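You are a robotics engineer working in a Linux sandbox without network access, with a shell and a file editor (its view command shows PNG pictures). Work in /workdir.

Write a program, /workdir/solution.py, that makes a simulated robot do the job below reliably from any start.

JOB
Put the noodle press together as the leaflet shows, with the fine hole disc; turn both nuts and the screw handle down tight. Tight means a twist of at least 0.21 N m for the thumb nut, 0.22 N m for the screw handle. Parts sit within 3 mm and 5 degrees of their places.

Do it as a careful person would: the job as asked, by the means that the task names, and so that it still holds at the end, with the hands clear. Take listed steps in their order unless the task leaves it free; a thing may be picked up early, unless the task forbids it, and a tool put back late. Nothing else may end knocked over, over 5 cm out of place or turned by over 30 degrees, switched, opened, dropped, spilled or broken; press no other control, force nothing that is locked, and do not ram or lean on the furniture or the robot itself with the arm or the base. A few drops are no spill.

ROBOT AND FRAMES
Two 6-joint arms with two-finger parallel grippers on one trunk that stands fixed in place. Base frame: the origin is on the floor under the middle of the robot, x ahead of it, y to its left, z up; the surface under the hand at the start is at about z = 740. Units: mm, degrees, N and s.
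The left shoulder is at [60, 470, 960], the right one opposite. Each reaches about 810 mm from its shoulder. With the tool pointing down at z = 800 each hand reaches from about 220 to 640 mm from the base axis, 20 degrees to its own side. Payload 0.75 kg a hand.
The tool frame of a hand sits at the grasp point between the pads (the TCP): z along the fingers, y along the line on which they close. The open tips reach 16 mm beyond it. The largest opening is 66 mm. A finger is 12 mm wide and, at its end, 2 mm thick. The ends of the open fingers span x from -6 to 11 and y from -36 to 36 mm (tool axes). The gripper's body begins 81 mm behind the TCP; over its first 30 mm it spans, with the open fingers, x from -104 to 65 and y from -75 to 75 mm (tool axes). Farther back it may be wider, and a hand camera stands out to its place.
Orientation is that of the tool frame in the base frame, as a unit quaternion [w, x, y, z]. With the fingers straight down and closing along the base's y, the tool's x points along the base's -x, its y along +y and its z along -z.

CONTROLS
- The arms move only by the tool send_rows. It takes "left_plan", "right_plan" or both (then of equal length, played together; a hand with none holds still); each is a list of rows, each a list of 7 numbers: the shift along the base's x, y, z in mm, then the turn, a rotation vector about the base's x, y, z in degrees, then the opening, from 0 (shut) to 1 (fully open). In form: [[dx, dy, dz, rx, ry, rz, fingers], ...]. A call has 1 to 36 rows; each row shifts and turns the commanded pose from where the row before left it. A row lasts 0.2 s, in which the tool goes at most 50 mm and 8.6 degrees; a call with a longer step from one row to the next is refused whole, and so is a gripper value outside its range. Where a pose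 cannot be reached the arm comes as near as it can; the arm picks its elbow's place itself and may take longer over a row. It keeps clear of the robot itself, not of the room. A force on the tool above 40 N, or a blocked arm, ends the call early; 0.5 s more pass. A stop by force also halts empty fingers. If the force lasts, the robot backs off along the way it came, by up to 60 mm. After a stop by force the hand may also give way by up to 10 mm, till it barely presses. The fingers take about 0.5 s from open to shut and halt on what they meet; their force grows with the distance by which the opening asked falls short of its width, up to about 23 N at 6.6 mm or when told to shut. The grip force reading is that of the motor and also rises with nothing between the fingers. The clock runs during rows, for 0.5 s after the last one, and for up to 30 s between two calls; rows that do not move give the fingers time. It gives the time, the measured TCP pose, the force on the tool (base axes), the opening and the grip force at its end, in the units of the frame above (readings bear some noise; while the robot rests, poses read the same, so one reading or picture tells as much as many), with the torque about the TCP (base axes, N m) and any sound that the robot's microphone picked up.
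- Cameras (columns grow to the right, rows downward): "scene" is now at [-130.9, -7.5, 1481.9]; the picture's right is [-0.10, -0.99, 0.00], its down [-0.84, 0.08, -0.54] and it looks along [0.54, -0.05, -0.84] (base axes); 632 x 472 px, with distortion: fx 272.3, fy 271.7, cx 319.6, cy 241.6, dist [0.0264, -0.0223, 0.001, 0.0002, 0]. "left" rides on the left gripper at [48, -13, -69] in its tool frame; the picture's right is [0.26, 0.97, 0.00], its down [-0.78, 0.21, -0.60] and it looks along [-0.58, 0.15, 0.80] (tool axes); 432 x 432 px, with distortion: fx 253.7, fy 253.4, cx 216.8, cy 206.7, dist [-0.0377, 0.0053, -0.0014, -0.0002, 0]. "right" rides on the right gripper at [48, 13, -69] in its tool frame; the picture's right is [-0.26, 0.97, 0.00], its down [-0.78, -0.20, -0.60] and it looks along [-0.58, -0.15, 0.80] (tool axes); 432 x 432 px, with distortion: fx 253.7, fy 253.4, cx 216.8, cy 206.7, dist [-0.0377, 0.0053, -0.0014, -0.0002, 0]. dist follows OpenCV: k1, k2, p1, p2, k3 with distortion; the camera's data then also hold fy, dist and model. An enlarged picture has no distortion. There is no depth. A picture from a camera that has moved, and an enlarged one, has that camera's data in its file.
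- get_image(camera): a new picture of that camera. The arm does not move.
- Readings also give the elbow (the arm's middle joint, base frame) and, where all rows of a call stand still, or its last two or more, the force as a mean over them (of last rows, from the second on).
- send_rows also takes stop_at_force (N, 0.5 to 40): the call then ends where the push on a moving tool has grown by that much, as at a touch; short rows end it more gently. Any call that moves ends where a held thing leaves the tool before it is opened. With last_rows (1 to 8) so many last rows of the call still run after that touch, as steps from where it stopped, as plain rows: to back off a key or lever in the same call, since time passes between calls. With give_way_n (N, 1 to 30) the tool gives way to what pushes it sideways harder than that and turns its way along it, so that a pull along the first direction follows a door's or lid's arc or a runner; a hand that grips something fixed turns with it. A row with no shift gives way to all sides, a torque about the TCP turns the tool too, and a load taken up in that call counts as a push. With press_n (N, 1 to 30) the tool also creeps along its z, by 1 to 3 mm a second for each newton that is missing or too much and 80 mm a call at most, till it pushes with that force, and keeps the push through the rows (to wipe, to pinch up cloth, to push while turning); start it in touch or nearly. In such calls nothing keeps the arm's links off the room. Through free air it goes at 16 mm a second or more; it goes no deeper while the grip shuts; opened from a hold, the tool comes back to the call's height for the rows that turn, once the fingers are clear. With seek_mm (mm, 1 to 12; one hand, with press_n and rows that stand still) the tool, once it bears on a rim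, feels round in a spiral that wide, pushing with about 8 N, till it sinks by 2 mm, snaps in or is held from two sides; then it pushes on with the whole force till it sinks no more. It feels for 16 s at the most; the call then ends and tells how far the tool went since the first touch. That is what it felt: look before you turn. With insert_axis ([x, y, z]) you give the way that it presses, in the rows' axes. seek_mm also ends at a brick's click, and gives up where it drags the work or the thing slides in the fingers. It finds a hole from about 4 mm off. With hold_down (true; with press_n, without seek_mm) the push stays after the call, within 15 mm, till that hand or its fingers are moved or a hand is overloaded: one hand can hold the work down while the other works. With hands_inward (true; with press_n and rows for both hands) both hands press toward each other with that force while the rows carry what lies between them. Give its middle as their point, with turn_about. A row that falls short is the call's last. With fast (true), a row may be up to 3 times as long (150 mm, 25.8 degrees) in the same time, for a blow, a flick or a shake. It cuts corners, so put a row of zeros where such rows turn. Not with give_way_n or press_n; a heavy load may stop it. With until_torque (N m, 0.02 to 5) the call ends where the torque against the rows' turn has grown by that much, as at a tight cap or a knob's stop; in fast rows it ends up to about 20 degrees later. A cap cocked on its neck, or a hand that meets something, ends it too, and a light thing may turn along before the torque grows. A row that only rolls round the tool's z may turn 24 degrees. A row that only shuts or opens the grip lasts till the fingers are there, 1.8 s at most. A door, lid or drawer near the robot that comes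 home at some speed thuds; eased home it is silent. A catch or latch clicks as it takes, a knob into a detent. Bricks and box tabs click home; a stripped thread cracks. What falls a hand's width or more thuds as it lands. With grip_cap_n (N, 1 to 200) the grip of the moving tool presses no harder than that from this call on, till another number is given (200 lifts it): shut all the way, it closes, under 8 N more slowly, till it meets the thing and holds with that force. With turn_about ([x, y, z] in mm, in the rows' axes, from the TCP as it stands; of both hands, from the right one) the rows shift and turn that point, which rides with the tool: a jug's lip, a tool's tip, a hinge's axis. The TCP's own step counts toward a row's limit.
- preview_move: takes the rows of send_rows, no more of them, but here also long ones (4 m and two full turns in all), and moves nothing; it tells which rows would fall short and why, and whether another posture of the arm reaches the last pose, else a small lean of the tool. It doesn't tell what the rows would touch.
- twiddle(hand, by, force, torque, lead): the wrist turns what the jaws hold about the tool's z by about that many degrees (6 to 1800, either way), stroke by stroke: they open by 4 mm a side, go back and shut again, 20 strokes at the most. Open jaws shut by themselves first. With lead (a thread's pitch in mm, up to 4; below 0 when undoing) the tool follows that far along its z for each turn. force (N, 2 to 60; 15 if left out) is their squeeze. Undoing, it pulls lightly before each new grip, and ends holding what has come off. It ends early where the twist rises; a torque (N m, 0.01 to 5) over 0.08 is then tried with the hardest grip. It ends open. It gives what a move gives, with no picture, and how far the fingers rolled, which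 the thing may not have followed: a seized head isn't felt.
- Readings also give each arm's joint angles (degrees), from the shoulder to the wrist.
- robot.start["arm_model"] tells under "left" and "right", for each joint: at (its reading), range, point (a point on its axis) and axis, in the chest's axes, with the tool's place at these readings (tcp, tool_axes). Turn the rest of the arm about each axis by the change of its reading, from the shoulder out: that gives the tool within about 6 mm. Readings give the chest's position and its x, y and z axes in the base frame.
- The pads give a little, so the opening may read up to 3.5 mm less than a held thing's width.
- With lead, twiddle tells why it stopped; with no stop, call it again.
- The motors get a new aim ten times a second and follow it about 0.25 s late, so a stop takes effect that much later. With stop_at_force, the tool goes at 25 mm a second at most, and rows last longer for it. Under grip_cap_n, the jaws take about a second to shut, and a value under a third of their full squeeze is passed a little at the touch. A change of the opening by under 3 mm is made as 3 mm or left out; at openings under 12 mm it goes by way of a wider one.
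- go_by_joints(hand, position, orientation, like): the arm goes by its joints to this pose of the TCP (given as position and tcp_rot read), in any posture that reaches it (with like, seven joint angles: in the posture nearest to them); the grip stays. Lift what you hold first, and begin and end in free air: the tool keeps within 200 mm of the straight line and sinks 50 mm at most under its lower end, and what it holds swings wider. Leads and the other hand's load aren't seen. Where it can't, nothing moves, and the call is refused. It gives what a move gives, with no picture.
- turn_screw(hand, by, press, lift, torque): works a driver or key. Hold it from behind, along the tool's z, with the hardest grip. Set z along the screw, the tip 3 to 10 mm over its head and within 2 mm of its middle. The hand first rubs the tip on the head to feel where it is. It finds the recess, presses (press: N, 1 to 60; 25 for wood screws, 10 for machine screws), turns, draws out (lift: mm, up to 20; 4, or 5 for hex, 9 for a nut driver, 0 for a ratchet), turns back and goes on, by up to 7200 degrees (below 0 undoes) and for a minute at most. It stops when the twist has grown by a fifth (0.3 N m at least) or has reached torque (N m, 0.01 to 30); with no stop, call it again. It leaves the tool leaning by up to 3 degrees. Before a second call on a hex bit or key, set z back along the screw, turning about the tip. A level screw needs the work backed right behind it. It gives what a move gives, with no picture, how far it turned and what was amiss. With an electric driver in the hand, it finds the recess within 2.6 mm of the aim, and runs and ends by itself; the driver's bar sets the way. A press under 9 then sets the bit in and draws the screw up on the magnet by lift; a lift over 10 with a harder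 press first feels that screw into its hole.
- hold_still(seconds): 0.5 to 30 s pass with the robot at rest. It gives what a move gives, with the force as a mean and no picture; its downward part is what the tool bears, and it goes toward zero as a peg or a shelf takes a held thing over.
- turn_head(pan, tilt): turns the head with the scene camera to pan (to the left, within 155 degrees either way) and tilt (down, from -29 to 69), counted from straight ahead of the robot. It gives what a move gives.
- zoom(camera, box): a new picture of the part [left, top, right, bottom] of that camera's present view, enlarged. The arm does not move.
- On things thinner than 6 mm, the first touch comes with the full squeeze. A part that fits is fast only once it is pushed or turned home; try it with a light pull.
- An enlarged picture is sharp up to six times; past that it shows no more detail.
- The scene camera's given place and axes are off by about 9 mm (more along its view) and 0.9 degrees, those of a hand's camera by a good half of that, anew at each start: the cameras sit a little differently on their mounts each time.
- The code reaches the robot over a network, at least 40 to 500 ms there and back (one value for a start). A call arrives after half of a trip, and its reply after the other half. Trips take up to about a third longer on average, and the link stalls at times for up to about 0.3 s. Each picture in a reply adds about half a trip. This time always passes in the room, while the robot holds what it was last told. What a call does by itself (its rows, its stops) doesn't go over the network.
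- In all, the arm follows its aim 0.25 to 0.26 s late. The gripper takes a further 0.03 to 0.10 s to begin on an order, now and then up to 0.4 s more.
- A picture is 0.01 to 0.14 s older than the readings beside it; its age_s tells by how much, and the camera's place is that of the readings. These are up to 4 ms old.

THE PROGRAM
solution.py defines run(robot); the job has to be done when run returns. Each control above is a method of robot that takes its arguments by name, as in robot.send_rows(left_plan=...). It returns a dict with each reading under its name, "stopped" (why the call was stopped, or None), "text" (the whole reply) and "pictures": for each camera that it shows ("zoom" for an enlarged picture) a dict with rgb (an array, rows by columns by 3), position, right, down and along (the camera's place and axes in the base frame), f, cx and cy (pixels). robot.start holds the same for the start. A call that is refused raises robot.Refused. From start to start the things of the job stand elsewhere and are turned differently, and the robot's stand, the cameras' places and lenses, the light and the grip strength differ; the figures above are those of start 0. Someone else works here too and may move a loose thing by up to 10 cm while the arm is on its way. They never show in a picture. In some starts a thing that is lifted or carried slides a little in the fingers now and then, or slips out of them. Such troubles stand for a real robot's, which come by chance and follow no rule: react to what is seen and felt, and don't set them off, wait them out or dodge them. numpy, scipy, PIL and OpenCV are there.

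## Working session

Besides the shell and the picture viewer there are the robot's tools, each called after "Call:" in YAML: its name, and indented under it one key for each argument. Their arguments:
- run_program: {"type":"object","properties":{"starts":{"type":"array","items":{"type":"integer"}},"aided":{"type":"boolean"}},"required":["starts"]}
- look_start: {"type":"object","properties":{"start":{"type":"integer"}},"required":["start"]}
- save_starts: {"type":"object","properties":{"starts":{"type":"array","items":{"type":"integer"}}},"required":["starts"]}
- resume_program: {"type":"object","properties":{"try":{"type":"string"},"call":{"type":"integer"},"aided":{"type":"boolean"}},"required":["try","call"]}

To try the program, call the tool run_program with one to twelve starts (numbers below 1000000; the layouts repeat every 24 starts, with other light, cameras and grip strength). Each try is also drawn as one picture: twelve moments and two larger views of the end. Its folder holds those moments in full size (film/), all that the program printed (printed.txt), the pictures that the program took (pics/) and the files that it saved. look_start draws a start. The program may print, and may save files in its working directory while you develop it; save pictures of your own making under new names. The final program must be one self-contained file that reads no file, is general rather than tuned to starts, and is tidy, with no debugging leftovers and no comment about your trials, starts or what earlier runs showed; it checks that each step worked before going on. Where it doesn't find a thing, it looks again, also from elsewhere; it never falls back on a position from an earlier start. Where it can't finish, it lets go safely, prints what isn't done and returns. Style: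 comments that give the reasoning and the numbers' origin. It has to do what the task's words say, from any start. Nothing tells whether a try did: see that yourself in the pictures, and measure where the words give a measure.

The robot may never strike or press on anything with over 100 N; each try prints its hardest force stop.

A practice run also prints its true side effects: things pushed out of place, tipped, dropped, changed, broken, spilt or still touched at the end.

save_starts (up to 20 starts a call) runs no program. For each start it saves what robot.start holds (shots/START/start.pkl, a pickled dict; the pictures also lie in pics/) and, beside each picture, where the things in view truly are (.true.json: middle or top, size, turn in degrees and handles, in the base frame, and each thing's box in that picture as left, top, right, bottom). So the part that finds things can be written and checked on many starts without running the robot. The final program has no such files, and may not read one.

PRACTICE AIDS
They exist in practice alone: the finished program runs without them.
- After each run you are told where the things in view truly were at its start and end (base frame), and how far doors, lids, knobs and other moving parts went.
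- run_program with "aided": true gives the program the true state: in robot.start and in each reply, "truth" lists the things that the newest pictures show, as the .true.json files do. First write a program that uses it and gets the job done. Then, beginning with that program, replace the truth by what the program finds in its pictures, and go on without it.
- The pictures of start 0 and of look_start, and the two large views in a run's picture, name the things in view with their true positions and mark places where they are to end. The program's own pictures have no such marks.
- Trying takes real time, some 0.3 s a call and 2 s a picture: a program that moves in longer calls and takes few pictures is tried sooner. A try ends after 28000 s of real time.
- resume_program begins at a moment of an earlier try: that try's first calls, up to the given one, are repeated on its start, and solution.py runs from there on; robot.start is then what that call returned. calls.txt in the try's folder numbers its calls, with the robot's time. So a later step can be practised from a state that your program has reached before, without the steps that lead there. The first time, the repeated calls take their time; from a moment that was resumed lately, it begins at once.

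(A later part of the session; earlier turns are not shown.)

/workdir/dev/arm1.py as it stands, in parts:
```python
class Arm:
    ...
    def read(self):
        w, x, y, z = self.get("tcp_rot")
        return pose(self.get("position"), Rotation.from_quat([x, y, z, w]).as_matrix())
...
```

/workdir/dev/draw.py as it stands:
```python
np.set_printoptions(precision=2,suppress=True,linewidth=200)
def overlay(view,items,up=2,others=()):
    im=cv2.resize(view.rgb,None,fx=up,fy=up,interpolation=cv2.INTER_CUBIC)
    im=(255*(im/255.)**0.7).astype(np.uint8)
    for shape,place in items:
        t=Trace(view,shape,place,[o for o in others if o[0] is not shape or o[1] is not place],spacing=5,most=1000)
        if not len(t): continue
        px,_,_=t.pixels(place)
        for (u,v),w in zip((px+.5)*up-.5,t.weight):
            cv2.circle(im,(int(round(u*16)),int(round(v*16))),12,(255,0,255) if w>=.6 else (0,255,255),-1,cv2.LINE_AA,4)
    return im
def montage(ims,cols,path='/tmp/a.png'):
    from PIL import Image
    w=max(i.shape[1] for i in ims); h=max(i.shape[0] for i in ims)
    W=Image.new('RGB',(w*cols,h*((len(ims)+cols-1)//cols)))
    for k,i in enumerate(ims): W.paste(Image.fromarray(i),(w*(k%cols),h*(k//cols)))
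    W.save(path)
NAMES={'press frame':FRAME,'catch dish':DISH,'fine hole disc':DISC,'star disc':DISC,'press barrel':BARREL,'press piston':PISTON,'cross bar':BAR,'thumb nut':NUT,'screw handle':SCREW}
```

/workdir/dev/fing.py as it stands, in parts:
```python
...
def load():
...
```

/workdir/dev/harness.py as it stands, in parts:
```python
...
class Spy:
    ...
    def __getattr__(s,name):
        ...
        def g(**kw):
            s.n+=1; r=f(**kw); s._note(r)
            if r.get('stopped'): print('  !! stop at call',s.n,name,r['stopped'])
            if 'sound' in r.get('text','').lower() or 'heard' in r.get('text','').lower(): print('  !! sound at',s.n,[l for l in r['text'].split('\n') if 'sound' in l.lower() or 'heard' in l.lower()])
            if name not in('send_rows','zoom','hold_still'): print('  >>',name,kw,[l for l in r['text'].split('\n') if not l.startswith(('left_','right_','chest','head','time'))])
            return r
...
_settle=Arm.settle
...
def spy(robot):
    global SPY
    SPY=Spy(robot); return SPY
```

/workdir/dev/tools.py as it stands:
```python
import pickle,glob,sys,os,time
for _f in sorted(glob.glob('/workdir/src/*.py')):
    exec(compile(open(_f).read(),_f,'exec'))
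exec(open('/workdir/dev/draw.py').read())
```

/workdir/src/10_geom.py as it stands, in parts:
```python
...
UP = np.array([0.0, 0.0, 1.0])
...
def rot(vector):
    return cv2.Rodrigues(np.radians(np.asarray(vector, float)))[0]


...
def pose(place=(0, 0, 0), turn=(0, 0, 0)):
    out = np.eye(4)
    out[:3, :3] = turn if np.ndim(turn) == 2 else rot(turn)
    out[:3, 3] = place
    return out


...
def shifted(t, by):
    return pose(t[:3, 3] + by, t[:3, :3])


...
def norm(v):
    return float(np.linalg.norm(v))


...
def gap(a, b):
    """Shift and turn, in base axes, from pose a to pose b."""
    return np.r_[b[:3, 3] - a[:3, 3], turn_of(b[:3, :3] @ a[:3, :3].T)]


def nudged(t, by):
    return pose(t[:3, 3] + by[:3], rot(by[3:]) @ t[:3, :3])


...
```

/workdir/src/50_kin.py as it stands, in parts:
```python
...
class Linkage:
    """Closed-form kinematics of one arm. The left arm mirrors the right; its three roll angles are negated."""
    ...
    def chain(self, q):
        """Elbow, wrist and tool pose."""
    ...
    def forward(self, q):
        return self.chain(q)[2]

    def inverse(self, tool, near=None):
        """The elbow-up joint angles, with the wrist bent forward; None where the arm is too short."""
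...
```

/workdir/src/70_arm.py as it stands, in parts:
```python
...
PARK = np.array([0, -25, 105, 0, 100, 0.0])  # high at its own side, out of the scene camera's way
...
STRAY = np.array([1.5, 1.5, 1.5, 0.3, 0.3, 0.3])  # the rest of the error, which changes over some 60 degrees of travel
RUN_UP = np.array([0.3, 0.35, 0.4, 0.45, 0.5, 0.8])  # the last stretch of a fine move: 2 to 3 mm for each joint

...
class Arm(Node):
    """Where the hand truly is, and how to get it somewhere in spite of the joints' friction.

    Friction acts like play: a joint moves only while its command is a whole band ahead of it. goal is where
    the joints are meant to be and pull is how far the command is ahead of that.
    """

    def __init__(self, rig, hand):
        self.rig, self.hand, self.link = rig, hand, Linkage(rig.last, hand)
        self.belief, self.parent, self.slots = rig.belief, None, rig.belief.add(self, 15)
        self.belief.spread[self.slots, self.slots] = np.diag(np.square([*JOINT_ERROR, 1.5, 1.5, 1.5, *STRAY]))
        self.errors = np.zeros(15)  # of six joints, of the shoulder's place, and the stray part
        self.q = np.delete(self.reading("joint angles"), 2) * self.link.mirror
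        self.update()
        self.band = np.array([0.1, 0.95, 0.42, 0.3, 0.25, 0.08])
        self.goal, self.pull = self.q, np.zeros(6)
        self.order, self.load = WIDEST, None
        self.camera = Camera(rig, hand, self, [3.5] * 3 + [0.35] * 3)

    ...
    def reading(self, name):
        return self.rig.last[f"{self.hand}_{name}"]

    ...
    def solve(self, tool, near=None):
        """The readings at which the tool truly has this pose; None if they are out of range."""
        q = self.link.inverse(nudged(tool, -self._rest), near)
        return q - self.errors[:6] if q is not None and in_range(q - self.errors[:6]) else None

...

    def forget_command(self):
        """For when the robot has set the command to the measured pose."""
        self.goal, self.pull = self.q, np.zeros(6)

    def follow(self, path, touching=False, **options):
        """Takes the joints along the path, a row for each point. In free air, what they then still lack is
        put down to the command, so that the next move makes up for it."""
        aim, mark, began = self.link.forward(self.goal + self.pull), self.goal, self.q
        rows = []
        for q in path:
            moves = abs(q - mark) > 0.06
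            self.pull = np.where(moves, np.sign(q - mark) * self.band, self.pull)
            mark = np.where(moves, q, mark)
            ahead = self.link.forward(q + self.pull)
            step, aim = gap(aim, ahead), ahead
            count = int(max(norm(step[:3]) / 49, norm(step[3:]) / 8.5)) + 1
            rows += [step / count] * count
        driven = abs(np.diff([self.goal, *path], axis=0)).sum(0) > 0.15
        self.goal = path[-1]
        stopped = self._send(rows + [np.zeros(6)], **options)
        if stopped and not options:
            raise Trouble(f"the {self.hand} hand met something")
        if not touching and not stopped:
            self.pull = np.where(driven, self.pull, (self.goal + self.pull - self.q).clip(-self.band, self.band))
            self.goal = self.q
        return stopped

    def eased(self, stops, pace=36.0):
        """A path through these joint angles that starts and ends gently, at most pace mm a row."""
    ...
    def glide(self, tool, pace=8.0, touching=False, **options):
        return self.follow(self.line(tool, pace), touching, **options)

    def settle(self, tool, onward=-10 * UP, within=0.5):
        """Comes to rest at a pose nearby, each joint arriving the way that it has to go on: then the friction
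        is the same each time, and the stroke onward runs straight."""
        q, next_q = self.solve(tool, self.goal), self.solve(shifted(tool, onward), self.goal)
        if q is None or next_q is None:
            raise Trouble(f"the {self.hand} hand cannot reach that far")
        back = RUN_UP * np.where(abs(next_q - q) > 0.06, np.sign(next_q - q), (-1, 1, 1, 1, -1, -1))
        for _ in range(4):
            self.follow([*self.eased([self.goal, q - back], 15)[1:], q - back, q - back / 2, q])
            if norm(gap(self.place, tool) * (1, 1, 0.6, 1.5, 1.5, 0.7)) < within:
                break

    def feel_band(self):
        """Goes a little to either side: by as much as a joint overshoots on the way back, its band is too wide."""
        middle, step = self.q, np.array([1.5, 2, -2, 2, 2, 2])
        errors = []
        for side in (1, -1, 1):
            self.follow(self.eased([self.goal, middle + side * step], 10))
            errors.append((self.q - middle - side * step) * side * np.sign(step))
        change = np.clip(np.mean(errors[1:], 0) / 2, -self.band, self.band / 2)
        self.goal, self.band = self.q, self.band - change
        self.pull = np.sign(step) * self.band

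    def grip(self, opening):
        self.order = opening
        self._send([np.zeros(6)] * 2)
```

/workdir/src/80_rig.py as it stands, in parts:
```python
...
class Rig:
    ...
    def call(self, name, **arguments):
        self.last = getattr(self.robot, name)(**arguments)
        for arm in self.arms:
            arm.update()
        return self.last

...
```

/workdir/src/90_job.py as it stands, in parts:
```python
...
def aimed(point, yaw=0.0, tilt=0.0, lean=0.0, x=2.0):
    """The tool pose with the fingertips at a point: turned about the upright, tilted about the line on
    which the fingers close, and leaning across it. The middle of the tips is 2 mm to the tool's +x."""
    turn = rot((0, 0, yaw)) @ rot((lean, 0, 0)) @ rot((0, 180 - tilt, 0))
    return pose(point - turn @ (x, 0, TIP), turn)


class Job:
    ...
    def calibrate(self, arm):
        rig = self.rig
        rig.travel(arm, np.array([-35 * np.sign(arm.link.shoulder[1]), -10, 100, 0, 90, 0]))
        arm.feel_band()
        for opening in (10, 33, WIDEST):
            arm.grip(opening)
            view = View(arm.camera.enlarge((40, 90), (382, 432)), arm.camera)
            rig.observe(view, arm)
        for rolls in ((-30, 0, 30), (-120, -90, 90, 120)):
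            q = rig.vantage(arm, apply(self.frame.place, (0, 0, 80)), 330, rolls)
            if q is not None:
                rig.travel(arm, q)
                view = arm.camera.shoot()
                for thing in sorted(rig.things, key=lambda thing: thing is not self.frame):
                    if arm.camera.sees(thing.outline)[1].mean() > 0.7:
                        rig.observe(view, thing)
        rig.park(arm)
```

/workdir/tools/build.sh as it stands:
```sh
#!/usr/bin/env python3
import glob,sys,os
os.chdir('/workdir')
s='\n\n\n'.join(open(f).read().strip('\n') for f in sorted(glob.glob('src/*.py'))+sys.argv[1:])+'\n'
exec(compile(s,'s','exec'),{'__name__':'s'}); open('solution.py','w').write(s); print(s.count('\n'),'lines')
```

```bash
cd /workdir && python3 - <<'EOF'
s=open('/workdir/src/70_arm.py').read()
i=s.index('    def feel_band'); j=s.index('    def grip(')
s=s[:i]+s[j:]
s=s.replace('''        self.band = np.array([0.1, 0.95, 0.42, 0.3, 0.25, 0.08])
''','')
s=s.replace('''    def forget_command(self):''','''    def band(self, q):
        """Half the play of each joint. That of shoulder and elbow grows with their load, and so with the reach."""
        reach = norm((self.link.forward(q)[:3, 3] - self.link.shoulder)[:2])
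        return np.array([0.09, reach / 345, 0.25 + reach / 1200, 0.28, 0.3, 0.07])

    def forget_command(self):''')
s=s.replace('''        aim, mark, began = self.link.forward(self.goal + self.pull), self.goal, self.q
''','''        aim, mark = self.link.forward(self.goal + self.pull * self.band(self.goal)), self.goal
''')
s=s.replace('''np.sign(q - mark) * self.band, self.pull)''','''np.sign(q - mark), self.pull)''')
s=s.replace('''self.link.forward(q + self.pull)
''','''self.link.forward(q + self.pull * self.band(q))
''')
s=s.replace('''(self.goal + self.pull - self.q).clip(-self.band, self.band))''','''(self.pull + (self.goal - self.q) / self.band(self.q)).clip(-1, 1))''')
s=s.replace('''pull is how far the command is ahead of that.''','''pull is how far the command is ahead of that, in bands.''')
s=s.replace('''        back = RUN_UP * np.where(abs(next_q - q) > 0.06, np.sign(next_q - q), (-1, 1, 1, 1, -1, -1))
        for _ in range(4):
''','''        stroke = (next_q - q) / norm(onward)
        side = np.where(abs(stroke) > 0.006, np.sign(stroke), (-1, 1, 1, 1, -1, -1))
        for times in (1, 1, 1, 1.5, 1.5):
            back = times * RUN_UP * side + 3 * stroke
''')
s=s.replace('RUN_UP = np.array([0.3, 0.35, 0.4, 0.45, 0.5, 0.8])','RUN_UP = np.array([0.3, 0.45, 0.4, 0.45, 0.5, 0.8])')
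open('/workdir/src/70_arm.py','w').write(s)
s=open('/workdir/src/90_job.py').read()
s=s.replace("        arm.feel_band()\n","")
open('/workdir/src/90_job.py','w').write(s)
EOF
cat > dev/expD.py <<'EOF'
def run(robot):
    job=Job(spy(robot)); rig=job.rig; rng=np.random.default_rng(0)
    for arm in rig.arms: arm.follow(arm.eased([arm.goal, PARK]))
    _f=Arm.follow; TR=[]
    def follow(self,*a,**k):
        r=_f(self,*a,**k); TR.append(self.place); return r
    Arm.follow=follow
    for arm in rig.arms:
        s=np.sign(arm.link.shoulder[1])
        for out,z,tilt,yaw in((380,990,0,0),(530,990,0,70),(500,1040,0,-100),(620,880,25,10),(330,790,0,40)):
            T=aimed(arm.link.shoulder*(1,1,0)+(out*.97,out*.24*s,z-16),14*s+yaw,tilt)
            q=arm.solve(T); arm.follow(arm.eased([arm.goal,q])); print(arm.hand,out,z,'arrive',gap(T,arm.place))
            for k in range(3):
                del TR[:]; T=shifted(T,rng.normal(size=3)*1.2*(k>0)); _settle(arm,T); print('   ',' | '.join(str(np.round(gap(T,p),1)) for p in TR))
            T0=arm.place
            for d in(8,20):
                arm.glide(shifted(T0,-d*UP),3,touching=True); print('    down',d,gap(shifted(T0,-d*UP),arm.place),arm.reading('ft_force'))
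            arm.glide(shifted(T0,0*UP),8); print('    up',gap(T0,arm.place),arm.reading('ft_force'))
        arm.follow(arm.eased([arm.goal, PARK]))
EOF
tools/build.sh dev/harness.py dev/expD.py
```

```text
1430 lines
```

Call:
run_program:
  starts: [0]

```text
start 0: the program ran to its end; ended at 344 s after 177 calls; force stops 0; side effects: none; picture: runs/016_start0/film.png
truly, at the start (base frame, mm): press frame middle [466.0, -44.0, 850.0], turned -123.0 degrees; catch dish middle [427.0, 390.0, 748.0], turned -143.0 degrees; fine hole disc middle [300.0, 240.0, 753.0], turned -90.0 degrees; press barrel middle [298.0, 62.0, 770.0], turned 52.0 degrees; press piston middle [324.0, -210.0, 777.0], turned 111.0 degrees; cross bar middle [456.0, -425.0, 751.0], turned -172.0 degrees; thumb nut middle [421.0, -228.0, 748.0], turned 3.0 degrees; thumb nut middle [317.0, -88.0, 748.0], turned -164.0 degrees; screw handle middle [289.0, -315.0, 752.0], turned 161.0 degrees; star disc middle [300.0, 140.0, 753.0], turned -90.0 degrees
truly, at the end (base frame, mm): press frame middle [466.0, -44.0, 850.0], turned -123.0 degrees; catch dish middle [427.0, 390.0, 748.0], turned -143.0 degrees; fine hole disc middle [300.0, 240.0, 753.0], turned -90.0 degrees; press barrel middle [298.0, 62.0, 770.0], turned 52.0 degrees; press piston middle [324.0, -210.0, 777.0], turned 111.0 degrees; cross bar middle [456.0, -425.0, 751.0], turned -172.0 degrees; thumb nut middle [421.0, -228.0, 748.0], turned 3.0 degrees; thumb nut middle [317.0, -88.0, 748.0], turned -164.0 degrees; screw handle middle [289.0, -315.0, 752.0], turned 161.0 degrees
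-0.1]
    [-0.5 -0.4 -0.1  0.  -0.3  0.1] | [ 0.2  0.5  0.6  0.2  0.1 -0.1] | [ 0.7 -0.4  0.2 -0.4 -0.1 -0.1] | [-0.6  1.   0.3  0.3  0.  -0.2] | [ 0.5 -0.4 -0.5  0.2  0.4  0.5]
    [-0.9  0.3  0.5 -0.1 -0.2 -0.1] | [ 0.2 -0.  -0.6 -0.1  0.1 -0.2]
    down 8 [-0.1  -0.3   0.9  -0.05 -0.15  0.  ] [15.0, -2.0, 3.3]
    down 20 [-1.2 -0.2 -0.2 -0.  -0.  -0. ] [15.9, -3.1, 2.8]
    up [ 0.4  -0.7  -3.2   0.05 -0.1  -0.  ] [-13.2, 3.9, -4.4]
right 500 1040 arrive [-1.19 -0.57  4.3   0.62  3.68  0.24]
    [ 1.  -0.2  0.1  0.1 -0.2 -0.2] | [ 0.3  0.3 -0.1 -0.2 -0.1  0. ] | [-0.8  0.2 -0.5  0.   0.   0.1] | [ 0.   0.   0.6  0.3 -0.1  0.1] | [-0.2 -0.7  0.2 -0.1  0.1 -0.1]
    [ 0.4  0.  -0.6  0.   0.2 -0.1] | [-0.3 -0.1  0.1 -0.4 -0.2 -0.1] | [ 0.1  0.8  0.2  0.6 -0.   0.2] | [ 0.8 -0.7  0.2 -0.2 -0.1  0.1] | [ 0.2 -0.2 -1.1 -0.2 -0.1 -0.2]
    [-1.   0.1 -0.1  0.   0.2  0.1] | [0.2 0.2 0.3 0.  0.2 0. ]
    down 8 [-0.1 -0.6  0.5  0.   0.   0. ] [14.6, -2.5, 4.7]
    down 20 [-0.7 -0.5  0.5 -0.  -0.   0. ] [13.4, -4.1, 3.4]
    up [ 1.2  -0.7  -2.7   0.23  0.28 -0.1 ] [-12.5, 3.1, -4.8]
right 620 880 arrive [ -8.96   2.15 -12.55   2.84   3.2    0.73]
    [ 0.7 -0.2 -0.6 -0.2 -0.3  0.3] | [-0.5 -0.3  0.4  0.1  0.  -0.2] | [ 0.3  0.8 -0.  -0.   0.  -0.1] | [-0.6 -0.  -0.2 -0.2 -0.1 -0. ] | [ 0.9 -0.4  1.   0.3  0.   0.1]
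    [ 0.3 -0.5 -0.2 -0.2  0.2  0.1] | [-0.8  0.9 -1.  -0.1 -0.1  0.1] | [ 1.1 -1.2  0.8  0.2 -0.2 -0.2] | [-0.8  0.  -0.5 -0.1  0.2  0.2] | [-0.3 -0.3  0.3  0.1  0.  -0.2]
    [-0.6  0.2 -0.8 -0.4 -0.2 -0.1] | [ 0.3  0.9 -0.1  0.4  0.1 -0. ] | [-0.  -0.2  0.9 -0.2  0.  -0. ] | [-0.2  0.4  0.5 -0.1 -0.1 -0. ] | [ 0.5 -0.3 -0.6  0.   0.   0.2]
    down 8 [-0.6  -0.7   0.7  -0.09  0.   -0.14] [1.6, -0.2, 2.7]
    down 20 [-1.2  -1.    0.2  -0.09  0.   -0.14] [2.1, 0.0, 2.4]
    up [ 5.9  -2.7  15.4  -0.44 -1.52  0.15] [0.1, 0.2, -3.5]
right 330 790 arrive [-4.4  -1.08  5.2   0.52 -0.23 -0.35]
    [-0.7  1.2 -0.6  0.1  0.   0.2] | [ 0.3 -0.3  0.4 -0.1 -0.  -0.2] | [ 0.4  0.1 -0.2  0.2  0.1  0. ] | [-0.3 -0.4  0.5 -0.2  0.2  0.1] | [-0.1  0.   0.5  0.  -0.1  0.1]
    [ 0.2 -0.1  0.3 -0.1  0.1 -0.1]
    [-0.6  0.2 -0.9  0.3  0.1 -0.2] | [-0.7  0.1 -0.   0.1 -0.3  0.2] | [ 0.5  0.3 -0.4 -0.2  0.2  0. ] | [ 0.9 -0.  -0.4 -0.2  0.1  0.1] | [-1.  -0.   0.1  0.1 -0.1 -0.5]
    down 8 [-0.3  -0.2   0.7   0.03 -0.11 -0.  ] [2.0, -0.3, 3.1]
    down 20 [-0.5 -0.4  0.6  0.   0.  -0. ] [2.3, 0.9, 3.3]
    up [ 2.9  -0.9   2.3   0.16 -0.2   0.22] [-0.7, -0.1, -5.3]
```

```bash
cd /workdir && cat runs/016_start0/printed.txt | sed 's/  */ /g; s/-0\. /0 /g; s/ 0\. / 0 /g' | head -45
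```

```text
left 380 990 arrive [-2.04 -0.08 -4.2 -0.14 0.21 -0.45]
 [-0.7 -0.2 -1.3 -0.3 0.3 0.3] | [-0.6 0.7 -0.8 0 0 -0.3] | [ 0.1 -0.6 1.1 0 -0.1 0.4] | [0 -0.6 -0.3 -0.1 -0.1 -0.1] | [ 0.6 0.6 0.2 -0.1 0.5 0 ]
 [-0.1 0.3 -0.5 0 -0.2 -0.1] | [ 0.4 -0.3 0.1 0.1 0 -0.1] | [ 0 -0.3 -0.9 0.2 0.1 0.4] | [ 0.5 0.7 1.9 -0.2 0 -0.1] | [ 0.2 0 -0.3 0 0.1 -0.1]
 [-0.6 0.1 -0.4 0 -0.3 -0.2] | [ 0.6 -0.2 -0.2 0.3 0 0.4] | [-0.6 0.1 0.1 -0.3 0 -0.1] | [ 0.4 0.3 0.6 0 0.3 -0.2] | [ 0.4 -0.9 -0.4 0.1 0 0.5]
 down 8 [-0.6 0.3 -0.3 0.01 -0.11 0 ] [1.5, 0.0, 3.8]
 down 20 [-1.9 -0.3 0.1 0.01 -0.11 -0.11] [1.1, 1.0, 4.1]
 up [-0.3 0.1 2. 0.06 -0.45 0 ] [0.9, -0.2, -4.5]
left 530 990 arrive [ 1.39 0.11 -10.1 0.66 1.83 -0.32]
 [-0.8 0.6 2.1 0.4 -0.1 0.3] | [-0.1 0.4 -1.1 -0.1 0.1 -0.2] | [ 0.5 -0.2 1.2 0.1 -0.1 0.1] | [-0.5 0.4 0.4 0 -0.2 -0.1] | [ 0.2 0.6 0.1 -0.2 0 0.1]
 [0 -0.5 -0.4 0.3 -0.2 -0.2] | [-0.1 -0.2 0.4 -0.1 0.3 -0.2] | [ 0.8 -0.6 -0.1 0 0 0.3] | [-1.3 0.7 0.5 0 -0.2 -0.1] | [ 0.6 0 -0.5 0 -0.2 0 ]
 [ 0.2 0.3 -0.5 0.2 0.3 0 ] | [-0.2 0.8 1.1 -0.1 -0.1 0 ] | [-0.2 -1. -0.4 0.2 0 0.2] | [0 0.4 0.9 -0.2 -0.2 -0.2] | [ 0.5 0.5 -0.8 -0.2 0.3 -0.2]
 down 8 [-0.5 -1.1 0 0.08 -0.09 0 ] [17.0, 4.4, 3.4]
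 down 20 [-1.2 -1.4 0.3 0 0 0. ] [13.4, 4.2, 2.2]
 up [ 0.1 -1. -1.7 0.24 -0.09 0.32] [-15.1, -4.3, -4.9]
left 500 1040 arrive [-0.24 -0.8 1.4 -1.27 3.85 0.3 ]
 [ 1.1 0.7 0.3 0 -0.3 -0.5] | [ 0.4 -0.4 1.2 -0.2 0.3 0.1] | [-0.6 0.3 -1.2 0.3 -0.2 -0.3] | [ 0.5 0.7 0.3 -0.2 0.1 0.2] | [ 0.5 -1.1 0.1 0.1 0.1 0.1]
 [-1. 0.1 -0.3 0.2 -0.2 -0.3] | [ 1. 0.6 -0.7 0 -0.2 0.2] | [-0.3 -0.1 1.1 -0.2 0.1 0.1] | [ 0 0.4 -0.2 0.1 0.1 -0.4] | [ 0 -1. 0.5 0 0.2 0 ]
 [-0.1 0.6 0 0.2 -0.2 0.1] | [-0.4 -0.2 0.1 0.1 -0.1 0.1]
 down 8 [-0.1 0 -0.4 0 0 0 ] [17.7, 3.7, 5.1]
 down 20 [-0.5 -0.4 -0.4 0.08 -0.08 0 ] [16.1, 3.5, 3.9]
 up [ 1. 0 -2.7 -0.09 0.24 0 ] [-14.4, -3.6, -6.4]
left 620 880 arrive [ -9.18 -2.39 -12.35 1.18 4.01 0.59]
 [ 1.5 0.8 0.8 -0.1 -0.5 0.1] | [-0.2 0.1 0.3 0 0.2 0 ]
 [-0.3 -0.7 -0.4 0.2 0 -0.1] | [-0.3 0.5 0.2 0 -0.2 0.1] | [-0.1 -1.2 0.3 -0.2 0.2 0.2] | [ 0.4 1.3 0.5 0 -0.2 -0.2] | [ 0.7 0.2 -1.2 0.2 0.2 0.2]
 [-0.7 -1.3 0.7 -0.3 -0.3 0 ] | [0.9 1.2 0.3 0.2 0.1 0.1] | [-0.6 -1. -1.7 0.2 0.1 0.1] | [ 0.8 -0.8 0.7 -0.4 -0.1 -0.3] | [-0.5 0.7 0.3 0.2 0.1 -0.1]
 down 8 [ 0.2 -0.6 -0.2 0 0 0 ] [2.5, 1.2, 4.0]
 down 20 [-1. -0.9 -0.5 0 0. 0 ] [-0.7, 0.3, 2.1]
 up [ 5.9 0.1 13.3 0.09 -1.57 0.55] [-1.0, -0.2, -5.3]
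left 330 790 arrive [-1.98 -2.32 6.8 0.61 0.06 -0.25]
 [-1.8 1.3 -0.4 0.3 0 -0.1] | [ 0.1 -0.4 -0.1 -0.3 0.1 0 ] | [-0.4 0.3 0.5 0.3 0 0.1] | [-0.2 -0.2 -0.4 -0.3 0.1 -0.4] | [ 0.5 0.1 0.1 0.1 -0.2 0.3]
 [-0.7 0.2 0.3 0 0.3 0.1] | [ 0.3 0.1 0 0 -0.3 0.1] | [ 0.3 0.1 -1.5 0.2 0.4 -0.4] | [ 0.5 0.4 0.9 0.1 -0.1 0.3] | [-0.6 -0.1 0.7 -0.2 -0.1 -0.3]
 [-0.3 -0.4 -0.3 -0.1 -0.1 0.3] | [-0.3 0.5 0.1 0.1 -0.1 -0.2] | [ 0.2 -0.3 -0.3 0.1 0.3 0 ] | [-0.2 0 0.6 -0.2 -0.1 -0.3] | [ 0.5 0 0.1 0.1 0.1 0.5]
 down 8 [ 0 -0.3 0.5 0 0 0. ] [0.7, 2.5, 3.4]
 down 20 [-0.6 -0.4 -0.5 0.1 0.05 0 ] [1.4, 0.8, 4.0]
 up [ 2. 0.6 -0.2 0.15 -0.05 0.1 ] [-1.8, 0.1, -6.1]
right 380 990 arrive [-0.14 0.28 -4.7 0.26 0.2 0.45]
 [-0.7 2.1 -1.9 0.6 0.4 -0.4] | [-0.4 -0.2 -0.6 -0.1 -0.1 -0.1] | [0.9 0.2 0.7 0.1 0.1 0.4] | [-0.3 -0.2 -0.6 -0.2 0 -0.1] | [-0.6 0.2 -0.5 0 -0.3 -0.1]
 [ 0.5 -0.1 0.9 0 0.2 -0.3] | [ 0.3 0 -0.7 0.3 0 0.2] | [0 0.5 -0.2 -0.1 0 0.2] | [0 -0.9 0.7 -0.1 -0.1 -0.4] | [-0.2 1. 0.1 -0.2 0 0.1]
 [-0.7 -0.6 0.4 0.3 0.2 0.2] | [-0.3 0 -1.2 0.1 0 -0.3] | [ 0.7 -0.1 0.9 -0.2 0.1 0 ] | [ 0.5 0.3 0 0.1 -0.2 -0.1] | [-0.6 -0.8 -0.6 0 0. 0.3]
 down 8 [-0.3 0 0.5 0 0 0 ] [0.4, -0.2, 3.5]
 down 20 [-1.1 0.2 0.2 0.11 -0.01 0 ] [0.7, 0.2, 3.5]
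 up [ 0.7 -0.3 4.4 -0.07 -0.57 0 ] [0.4, -0.3, -4.6]
right 530 990 arrive [ 1.78 -0.26 -11.1 0.99 1.31 -0.05]
 [-0.6 0.7 3.3 0.1 -0.2 -0.1] | [-0.9 0.8 0.3 0.2 0 0.5] | [ 0.8 -0.6 0 0.1 -0.1 -0.3] | [-0.2 0 0. -0.1 0.1 -0.1]
 [-0.5 -0.4 -0.1 0 -0.3 0.1] | [ 0.2 0.5 0.6 0.2 0.1 -0.1] | [ 0.7 -0.4 0.2 -0.4 -0.1 -0.1] | [-0.6 1. 0.3 0.3 0 -0.2] | [ 0.5 -0.4 -0.5 0.2 0.4 0.5]
```

```bash
cd /workdir && cat > dev/expD.py <<'EOF'
def run(robot):
    job=Job(spy(robot)); rig=job.rig; rng=np.random.default_rng(0); LOG=[]
    _s=Arm._send
    for a in rig.arms: a.real=a.read
    def _send(self,rows,**k):
        for r in rows: self.real=nudged(self.real,r)
        return _s(self,rows,**k)
    Arm._send=_send
    def raw(arm,path):
        aim=arm.real; rows=[]
        for q in path:
            ahead=arm.link.forward(q); step,aim=gap(aim,ahead),ahead
            count = int(max(norm(step[:3]) / 49, norm(step[3:]) / 8.5)) + 1; rows+=[step/count]*count
        arm._send(rows+[np.zeros(6)])
    for arm in rig.arms: arm.follow(arm.eased([arm.goal, PARK]))
    for arm in rig.arms:
        s=np.sign(arm.link.shoulder[1]); cur=PARK
        for out,z,tilt,yaw in((300,1000,0,0),(380,990,0,0),(510,990,0,70),(480,1040,0,-100),(600,880,25,10),(330,850,0,40),(560,850,0,0),(650,860,40,0),(450,850,30,80)):
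            T=aimed(arm.link.shoulder*(1,1,0)+(out*.97,out*.24*s,z-16),14*s+yaw,tilt)
            q=arm.solve(T)
            for s1,s2 in((1,1),(-1,-1),(1,-1),(-1,1)):
                sd=np.array([s1,s1,s2,s2,-s1*s2 if s1==s2 and 0 else -s2,s1]); pre=q-sd*np.array([1,3.5,2.5,2,2,2])
                raw(arm,[*arm.eased([cur,pre]),pre,*np.linspace(pre,q,6)[1:]]); cur=q
                e1=arm.q-q; 
                if s1==s2: rig.call('hold_still',seconds=1.0)
                LOG.append((arm.hand,out,z,tilt,q,sd,e1,arm.q-q))
        raw(arm,arm.eased([cur,PARK]))
    pickle.dump(LOG,open('lag.pkl','wb'))
EOF
sed -i "s/not in('send_rows','zoom','hold_still')/not in('send_rows','zoom','hold_still')/" dev/harness.py; tools/build.sh dev/harness.py dev/expD.py
```

```text
1439 lines
```

Call:
run_program:
  starts: [0,28]
  aided: true

```text
start 0: the program ran to its end; ended at 297 s after 112 calls; force stops 0; side effects: none; picture: runs/017_start0/film.png
truly, at the start (base frame, mm): press frame middle [466.0, -44.0, 850.0], turned -123.0 degrees; catch dish middle [427.0, 390.0, 748.0], turned -143.0 degrees; fine hole disc middle [300.0, 240.0, 753.0], turned -90.0 degrees; press barrel middle [298.0, 62.0, 770.0], turned 52.0 degrees; press piston middle [324.0, -210.0, 777.0], turned 111.0 degrees; cross bar middle [456.0, -425.0, 751.0], turned -172.0 degrees; thumb nut middle [421.0, -228.0, 748.0], turned 3.0 degrees; thumb nut middle [317.0, -88.0, 748.0], turned -164.0 degrees; screw handle middle [289.0, -315.0, 752.0], turned 161.0 degrees; star disc middle [300.0, 140.0, 753.0], turned -90.0 degrees
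truly, at the end (base frame, mm): press frame middle [466.0, -44.0, 850.0], turned -123.0 degrees; catch dish middle [427.0, 390.0, 748.0], turned -143.0 degrees; fine hole disc middle [300.0, 240.0, 753.0], turned -90.0 degrees; press barrel middle [298.0, 62.0, 770.0], turned 52.0 degrees; press piston middle [324.0, -210.0, 777.0], turned 111.0 degrees; cross bar middle [456.0, -425.0, 751.0], turned -172.0 degrees; thumb nut middle [421.0, -228.0, 748.0], turned 3.0 degrees; thumb nut middle [317.0, -88.0, 748.0], turned -164.0 degrees; screw handle middle [289.0, -315.0, 752.0], turned 161.0 degrees

start 28: the program ran to its end; ended at 300 s after 112 calls; force stops 0; side effects: none; picture: runs/017_start28/film.png
truly, at the start (base frame, mm): press frame middle [477.0, -5.0, 850.0], turned -112.0 degrees; catch dish middle [453.0, 224.0, 748.0], turned -71.0 degrees; fine hole disc middle [294.0, 147.0, 753.0], turned -89.0 degrees; press barrel middle [353.0, -212.0, 770.0], turned -157.0 degrees; press piston middle [308.0, -38.0, 777.0], turned 84.0 degrees; cross bar middle [457.0, -530.0, 751.0], turned -163.0 degrees; thumb nut middle [431.0, -238.0, 748.0], turned 84.0 degrees; thumb nut middle [488.0, -189.0, 748.0], turned 164.0 degrees; screw handle middle [373.0, -331.0, 752.0], turned -75.0 degrees; star disc middle [300.0, 40.0, 753.0], turned -90.0 degrees
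truly, at the end (base frame, mm): press frame middle [477.0, -5.0, 850.0], turned -112.0 degrees; catch dish middle [453.0, 224.0, 748.0], turned -71.0 degrees; fine hole disc middle [294.0, 147.0, 753.0], turned -89.0 degrees; press barrel middle [353.0, -212.0, 770.0], turned -157.0 degrees; press piston middle [308.0, -38.0, 777.0], turned 84.0 degrees; cross bar middle [457.0, -530.0, 751.0], turned -163.0 degrees; thumb nut middle [431.0, -238.0, 748.0], turned 84.0 degrees; thumb nut middle [488.0, -189.0, 748.0], turned 164.0 degrees; screw handle middle [373.0, -331.0, 752.0], turned -75.0 degrees
```

```bash
cd /workdir && python3 -c "
import pickle,numpy as np,glob
np.set_printoptions(precision=2,suppress=True,linewidth=200)
for f in sorted(glob.glob('runs/017*/lag.pkl')):
    L=pickle.load(open(f,'rb')); print(f)
    for i in range(0,len(L),4):
        G=L[i:i+4]; E=np.array([g[6] for g in G]); S=np.array([g[5] for g in G])
        print(G[0][0][0],G[0][1:4],'centre',E.mean(0),'band same',-(E*S)[:2].mean(0)[1:3],'opp',-(E*S)[2:].mean(0)[1:3],'rest',-(E*S).mean(0)[[0,3,4,5]],'creep',((G[0][7]-G[0][6])*S[0])[1:3])
"
```

```text
runs/017_start0/lag.pkl
l (300, 1000, 0) centre [ 0.99 -0.06 -0.75 -1.22  1.36  1.25] band same [1.05 0.33] opp [0.85 0.33] rest [0.15 0.16 0.14 0.25] creep [-0.01  0.09]
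l (380, 990, 0) centre [ 0.7   0.21 -0.51 -1.22  1.07  0.81] band same [0.97 0.5 ] opp [1.07 0.43] rest [ 0.05  0.23  0.24 -0.  ] creep [-0.02  0.12]
l (510, 990, 0) centre [-0.    0.34  0.39  0.19 -0.21 -0.04] band same [1.31 0.29] opp [1.38 0.6 ] rest [0.14 0.16 0.23 0.34] creep [-0.02  0.11]
l (480, 1040, 0) centre [ 0.21  2.92 -4.11 -0.37  4.26 -0.03] band same [1.42 0.13] opp [1.33 0.64] rest [0.14 0.09 0.14 0.19] creep [ 0.09 -0.05]
l (600, 880, 25) centre [ 0.52  0.21  0.92 -2.   -0.11  1.91] band same [1.32 0.54] opp [1.34 0.51] rest [0.21 0.15 0.39 0.27] creep [0.07 0.2 ]
l (330, 850, 0) centre [ 0.32 -1.13  0.67 -0.6   0.54  0.68] band same [1.09 0.25] opp [1.01 0.41] rest [0.1  0.28 0.16 0.02] creep [0.06 0.01]
l (560, 850, 0) centre [ 0.43  0.25  1.17 -1.2  -0.02  0.63] band same [1.39 0.38] opp [1.4  0.34] rest [0.15 0.23 0.18 0.24] creep [0.05 0.03]
l (650, 860, 40) centre [ 0.53  0.37  0.82 -3.91  0.49  3.99] band same [1.4  0.29] opp [1.32 0.33] rest [ 0.09  0.19  0.06 -0.27] creep [0.02 0.09]
l (450, 850, 30) centre [-0.28 -0.33  1.18  0.75 -0.12 -0.34] band same [1.19 0.28] opp [1.29 0.52] rest [0.16 0.08 0.22 0.12] creep [ 0.06 -0.03]
r (300, 1000, 0) centre [-0.49  0.11 -0.07  0.68  0.42 -0.59] band same [0.78 0.36] opp [0.82 0.46] rest [0.25 0.07 0.24 0.37] creep [0.07 0.01]
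r (380, 990, 0) centre [-0.35  0.43  0.1   0.56  0.2  -0.57] band same [0.93 0.27] opp [0.91 0.31] rest [0.17 0.09 0.09 0.17] creep [0.09 0.04]
r (510, 990, 0) centre [-0.42  1.92 -1.45  0.8   1.73 -0.57] band same [1.3  0.01] opp [1.14 0.26] rest [ 0.16  0.09 -0.02  0.18] creep [-0.02  0.13]
r (480, 1040, 0) centre [ 0.3   1.11 -0.32 -0.85  0.47  0.21] band same [1.21 0.14] opp [1.37 0.81] rest [0.14 0.12 0.27 0.28] creep [ 0.09 -0.05]
r (600, 880, 25) centre [-0.32  0.94  0.6   1.05 -0.03 -1.14] band same [1.23 0.11] opp [1.16 0.2 ] rest [ 0.16  0.12 -0.04  0.1 ] creep [ 0.18 -0.2 ]
r (330, 850, 0) centre [-0.58  0.06  0.14  1.08  0.77 -1.41] band same [0.94 0.22] opp [0.82 0.33] rest [0.28 0.25 0.14 0.37] creep [0.04 0.02]
r (560, 850, 0) centre [-0.25  0.72  1.21  0.65 -0.52 -0.58] band same [ 1.28 -0.03] opp [1.44 0.69] rest [0.12 0.11 0.18 0.03] creep [-0.01  0.03]
r (650, 860, 40) centre [-0.34  0.83  0.95  2.03 -0.38 -2.2 ] band same [1.25 0.27] opp [1.21 0.39] rest [ 0.11 -0.18  0.15 -0.18] creep [0.04 0.07]
r (450, 850, 30) centre [-0.36  1.33 -0.75 -0.12  1.96  0.14] band same [0.98 0.37] opp [1.16 0.34] rest [0.17 0.16 0.24 0.24] creep [-0.03  0.15]
runs/017_start28/lag.pkl
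l (300, 1000, 0) centre [ 0.86 -0.2  -0.75 -1.23  1.41  1.03] band same [0.87 0.49] opp [0.92 0.62] rest [0.08 0.22 0.22 0.21] creep [0.04 0.06]
l (380, 990, 0) centre [ 0.66  0.25 -0.71 -1.21  1.31  0.88] band same [1.19 0.34] opp [1.09 0.5 ] rest [0.15 0.24 0.15 0.16] creep [0.05 0.03]
l (510, 990, 0) centre [-0.16  0.38  0.1   0.5   0.11 -0.07] band same [1.41 0.35] opp [1.51 0.93] rest [0.2  0.2  0.29 0.19] creep [0.19 0.04]
l (480, 1040, 0) centre [ 0.25  2.84 -4.11 -0.68  4.29  0.13] band same [1.42 0.23] opp [1.38 0.84] rest [0.14 0.18 0.19 0.15] creep [0.05 0.22]
l (600, 880, 25) centre [ 0.35  0.1   0.98 -1.61 -0.09  1.44] band same [1.38 0.13] opp [1.38 0.67] rest [0.14 0.31 0.1  0.15] creep [0.05 0.09]
l (330, 850, 0) centre [ 0.22 -1.27  0.65 -0.52  0.57  0.44] band same [0.97 0.44] opp [1.14 0.57] rest [0.25 0.31 0.16 0.29] creep [0.05 0.05]
l (560, 850, 0) centre [ 0.38 -0.01  1.39 -1.13 -0.16  0.66] band same [1.59 0.15] opp [1.41 0.57] rest [0.21 0.16 0.09 0.24] creep [ 0.13 -0.15]
l (650, 860, 40) centre [ 0.43  0.24  1.06 -3.43  0.12  3.37] band same [1.49 0.19] opp [1.41 0.69] rest [ 0.09  0.16  0.04 -0.39] creep [0.04 0.11]
l (450, 850, 30) centre [-0.33 -0.51  1.23  0.74  0.02 -0.44] band same [1.28 0.38] opp [1.14 0.39] rest [0.17 0.18 0.09 0.03] creep [ 0.09 -0.04]
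r (300, 1000, 0) centre [-0.56 -0.12  0.09  0.66  0.2  -0.72] band same [0.89 0.58] opp [0.93 0.61] rest [0.3  0.15 0.18 0.4 ] creep [-0.03  0.12]
r (380, 990, 0) centre [-0.48  0.1   0.36  0.79  0.05 -0.61] band same [1.08 0.38] opp [1.01 0.57] rest [0.15 0.22 0.14 0.23] creep [0.03 0.05]
r (510, 990, 0) centre [-0.49  1.85 -1.45  1.03  1.84 -0.41] band same [1.24 0.52] opp [1.26 0.47] rest [0.14 0.16 0.19 0.24] creep [0.   0.17]
r (480, 1040, 0) centre [ 0.36  1.02 -0.33 -1.11  0.44  0.26] band same [1.24 0.26] opp [1.25 0.38] rest [0.22 0.21 0.04 0.36] creep [ 0.07 -0.01]
r (600, 880, 25) centre [-0.49  0.72  0.74  1.61 -0.03 -1.52] band same [1.08 0.62] opp [1.23 0.57] rest [0.21 0.09 0.14 0.39] creep [0.02 0.18]
r (330, 850, 0) centre [-0.75 -0.07 -0.04  1.4   1.23 -1.67] band same [0.93 0.48] opp [0.99 0.55] rest [0.16 0.15 0.14 0.19] creep [0.05 0.03]
r (560, 850, 0) centre [-0.26  0.38  1.52  0.79 -0.7  -0.36] band same [1.49 0.2 ] opp [1.36 0.46] rest [0.09 0.08 0.1  0.07] creep [-0.01  0.15]
r (650, 860, 40) centre [-0.25  0.75  1.11  2.25 -0.54 -2.19] band same [1.2  0.53] opp [1.4  0.81] rest [ 0.17  0.05  0.34 -0.02] creep [0.01 0.06]
r (450, 850, 30) centre [-0.39  1.3  -0.82  0.03  2.31  0.2 ] band same [1.22 0.32] opp [1.27 0.67] rest [0.19 0.15 0.2  0.33] creep [-0.02  0.16]
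```

```bash
cd /workdir && cat > dev/lagfit.py <<'EOF'
exec(open('/workdir/dev/tools.py').read())
from scipy.optimize import least_squares
S=pickle.load(open('/workdir/shots/0/start.pkl','rb'))
for f in sorted(glob.glob('/workdir/runs/017*/lag.pkl')):
  for hand in('left','right'):
    link=Linkage(S,hand); L=[g for g in pickle.load(open(f,'rb')) if g[0]==hand]
    def feats(q):
        e,w,T=link.chain(q); u=rot((0,0,q[0]))[:,0]; com=w+T[:3,2]*90
        return (com-link.shoulder)@u/500,(com-e)@u/300,T[:3,2]@u
    def res(x):
        out=[]
        for g in L:
            q,sd,e=g[4],g[5],g[6]; T=link.forward(q); T=pose(T[:3,3]+x[:3],T[:3,:3]@rot(x[3:6])); qc=link.inverse(T,q); a,b,c=feats(q)
            sag=np.array([0,x[6]*a+x[7],x[8]*b,0,x[9]*c+x[10],0]); band=np.array([x[11],x[12]*a+x[13],x[14],x[15],x[16],x[17]])
            out.append(gap(link.forward(qc+sag-sd*band),link.forward(q+e))*(1,1,1,3,3,3))
        return np.ravel(out)
    r=least_squares(res,np.zeros(18)); x=r.x
    print(hand,'shift',x[:3],'rot',x[3:6],'sag',x[6:11],'band',x[11:],'rms',r.fun.reshape(-1,6).std(0)/(1,1,1,3,3,3))
EOF
python3 dev/lagfit.py
```

```text
left shift [-1.8   0.01 11.42] rot [ 1.2  -0.59 -0.06] sag [ 1.36  0.37  0.15  0.19 -0.12] band [0.16 0.82 0.44 0.4  0.13 0.2  0.19] rms [0.36 0.43 0.49 0.12 0.16 0.14]
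right shift [-1.12 -0.33  6.19] rot [-0.61 -0.63 -0.1 ] sag [ 1.52  0.12  0.18 -0.12 -0.06] band [0.16 0.74 0.37 0.29 0.11 0.13 0.17] rms [0.32 0.48 0.65 0.13 0.16 0.13]
left shift [-1.19 -0.3  12.13] rot [ 1.13 -0.75 -0.06] sag [ 1.38  0.24  0.3   0.16 -0.11] band [0.16 0.81 0.45 0.5  0.15 0.19 0.14] rms [0.48 0.55 0.57 0.15 0.13 0.16]
right shift [-0.65 -0.35  6.91] rot [-0.78 -0.86  0.02] sag [ 1.52 -0.02  0.34  0.01 -0.05] band [0.17 0.68 0.52 0.48 0.12 0.14 0.22] rms [0.54 0.68 0.82 0.14 0.13 0.13]
```

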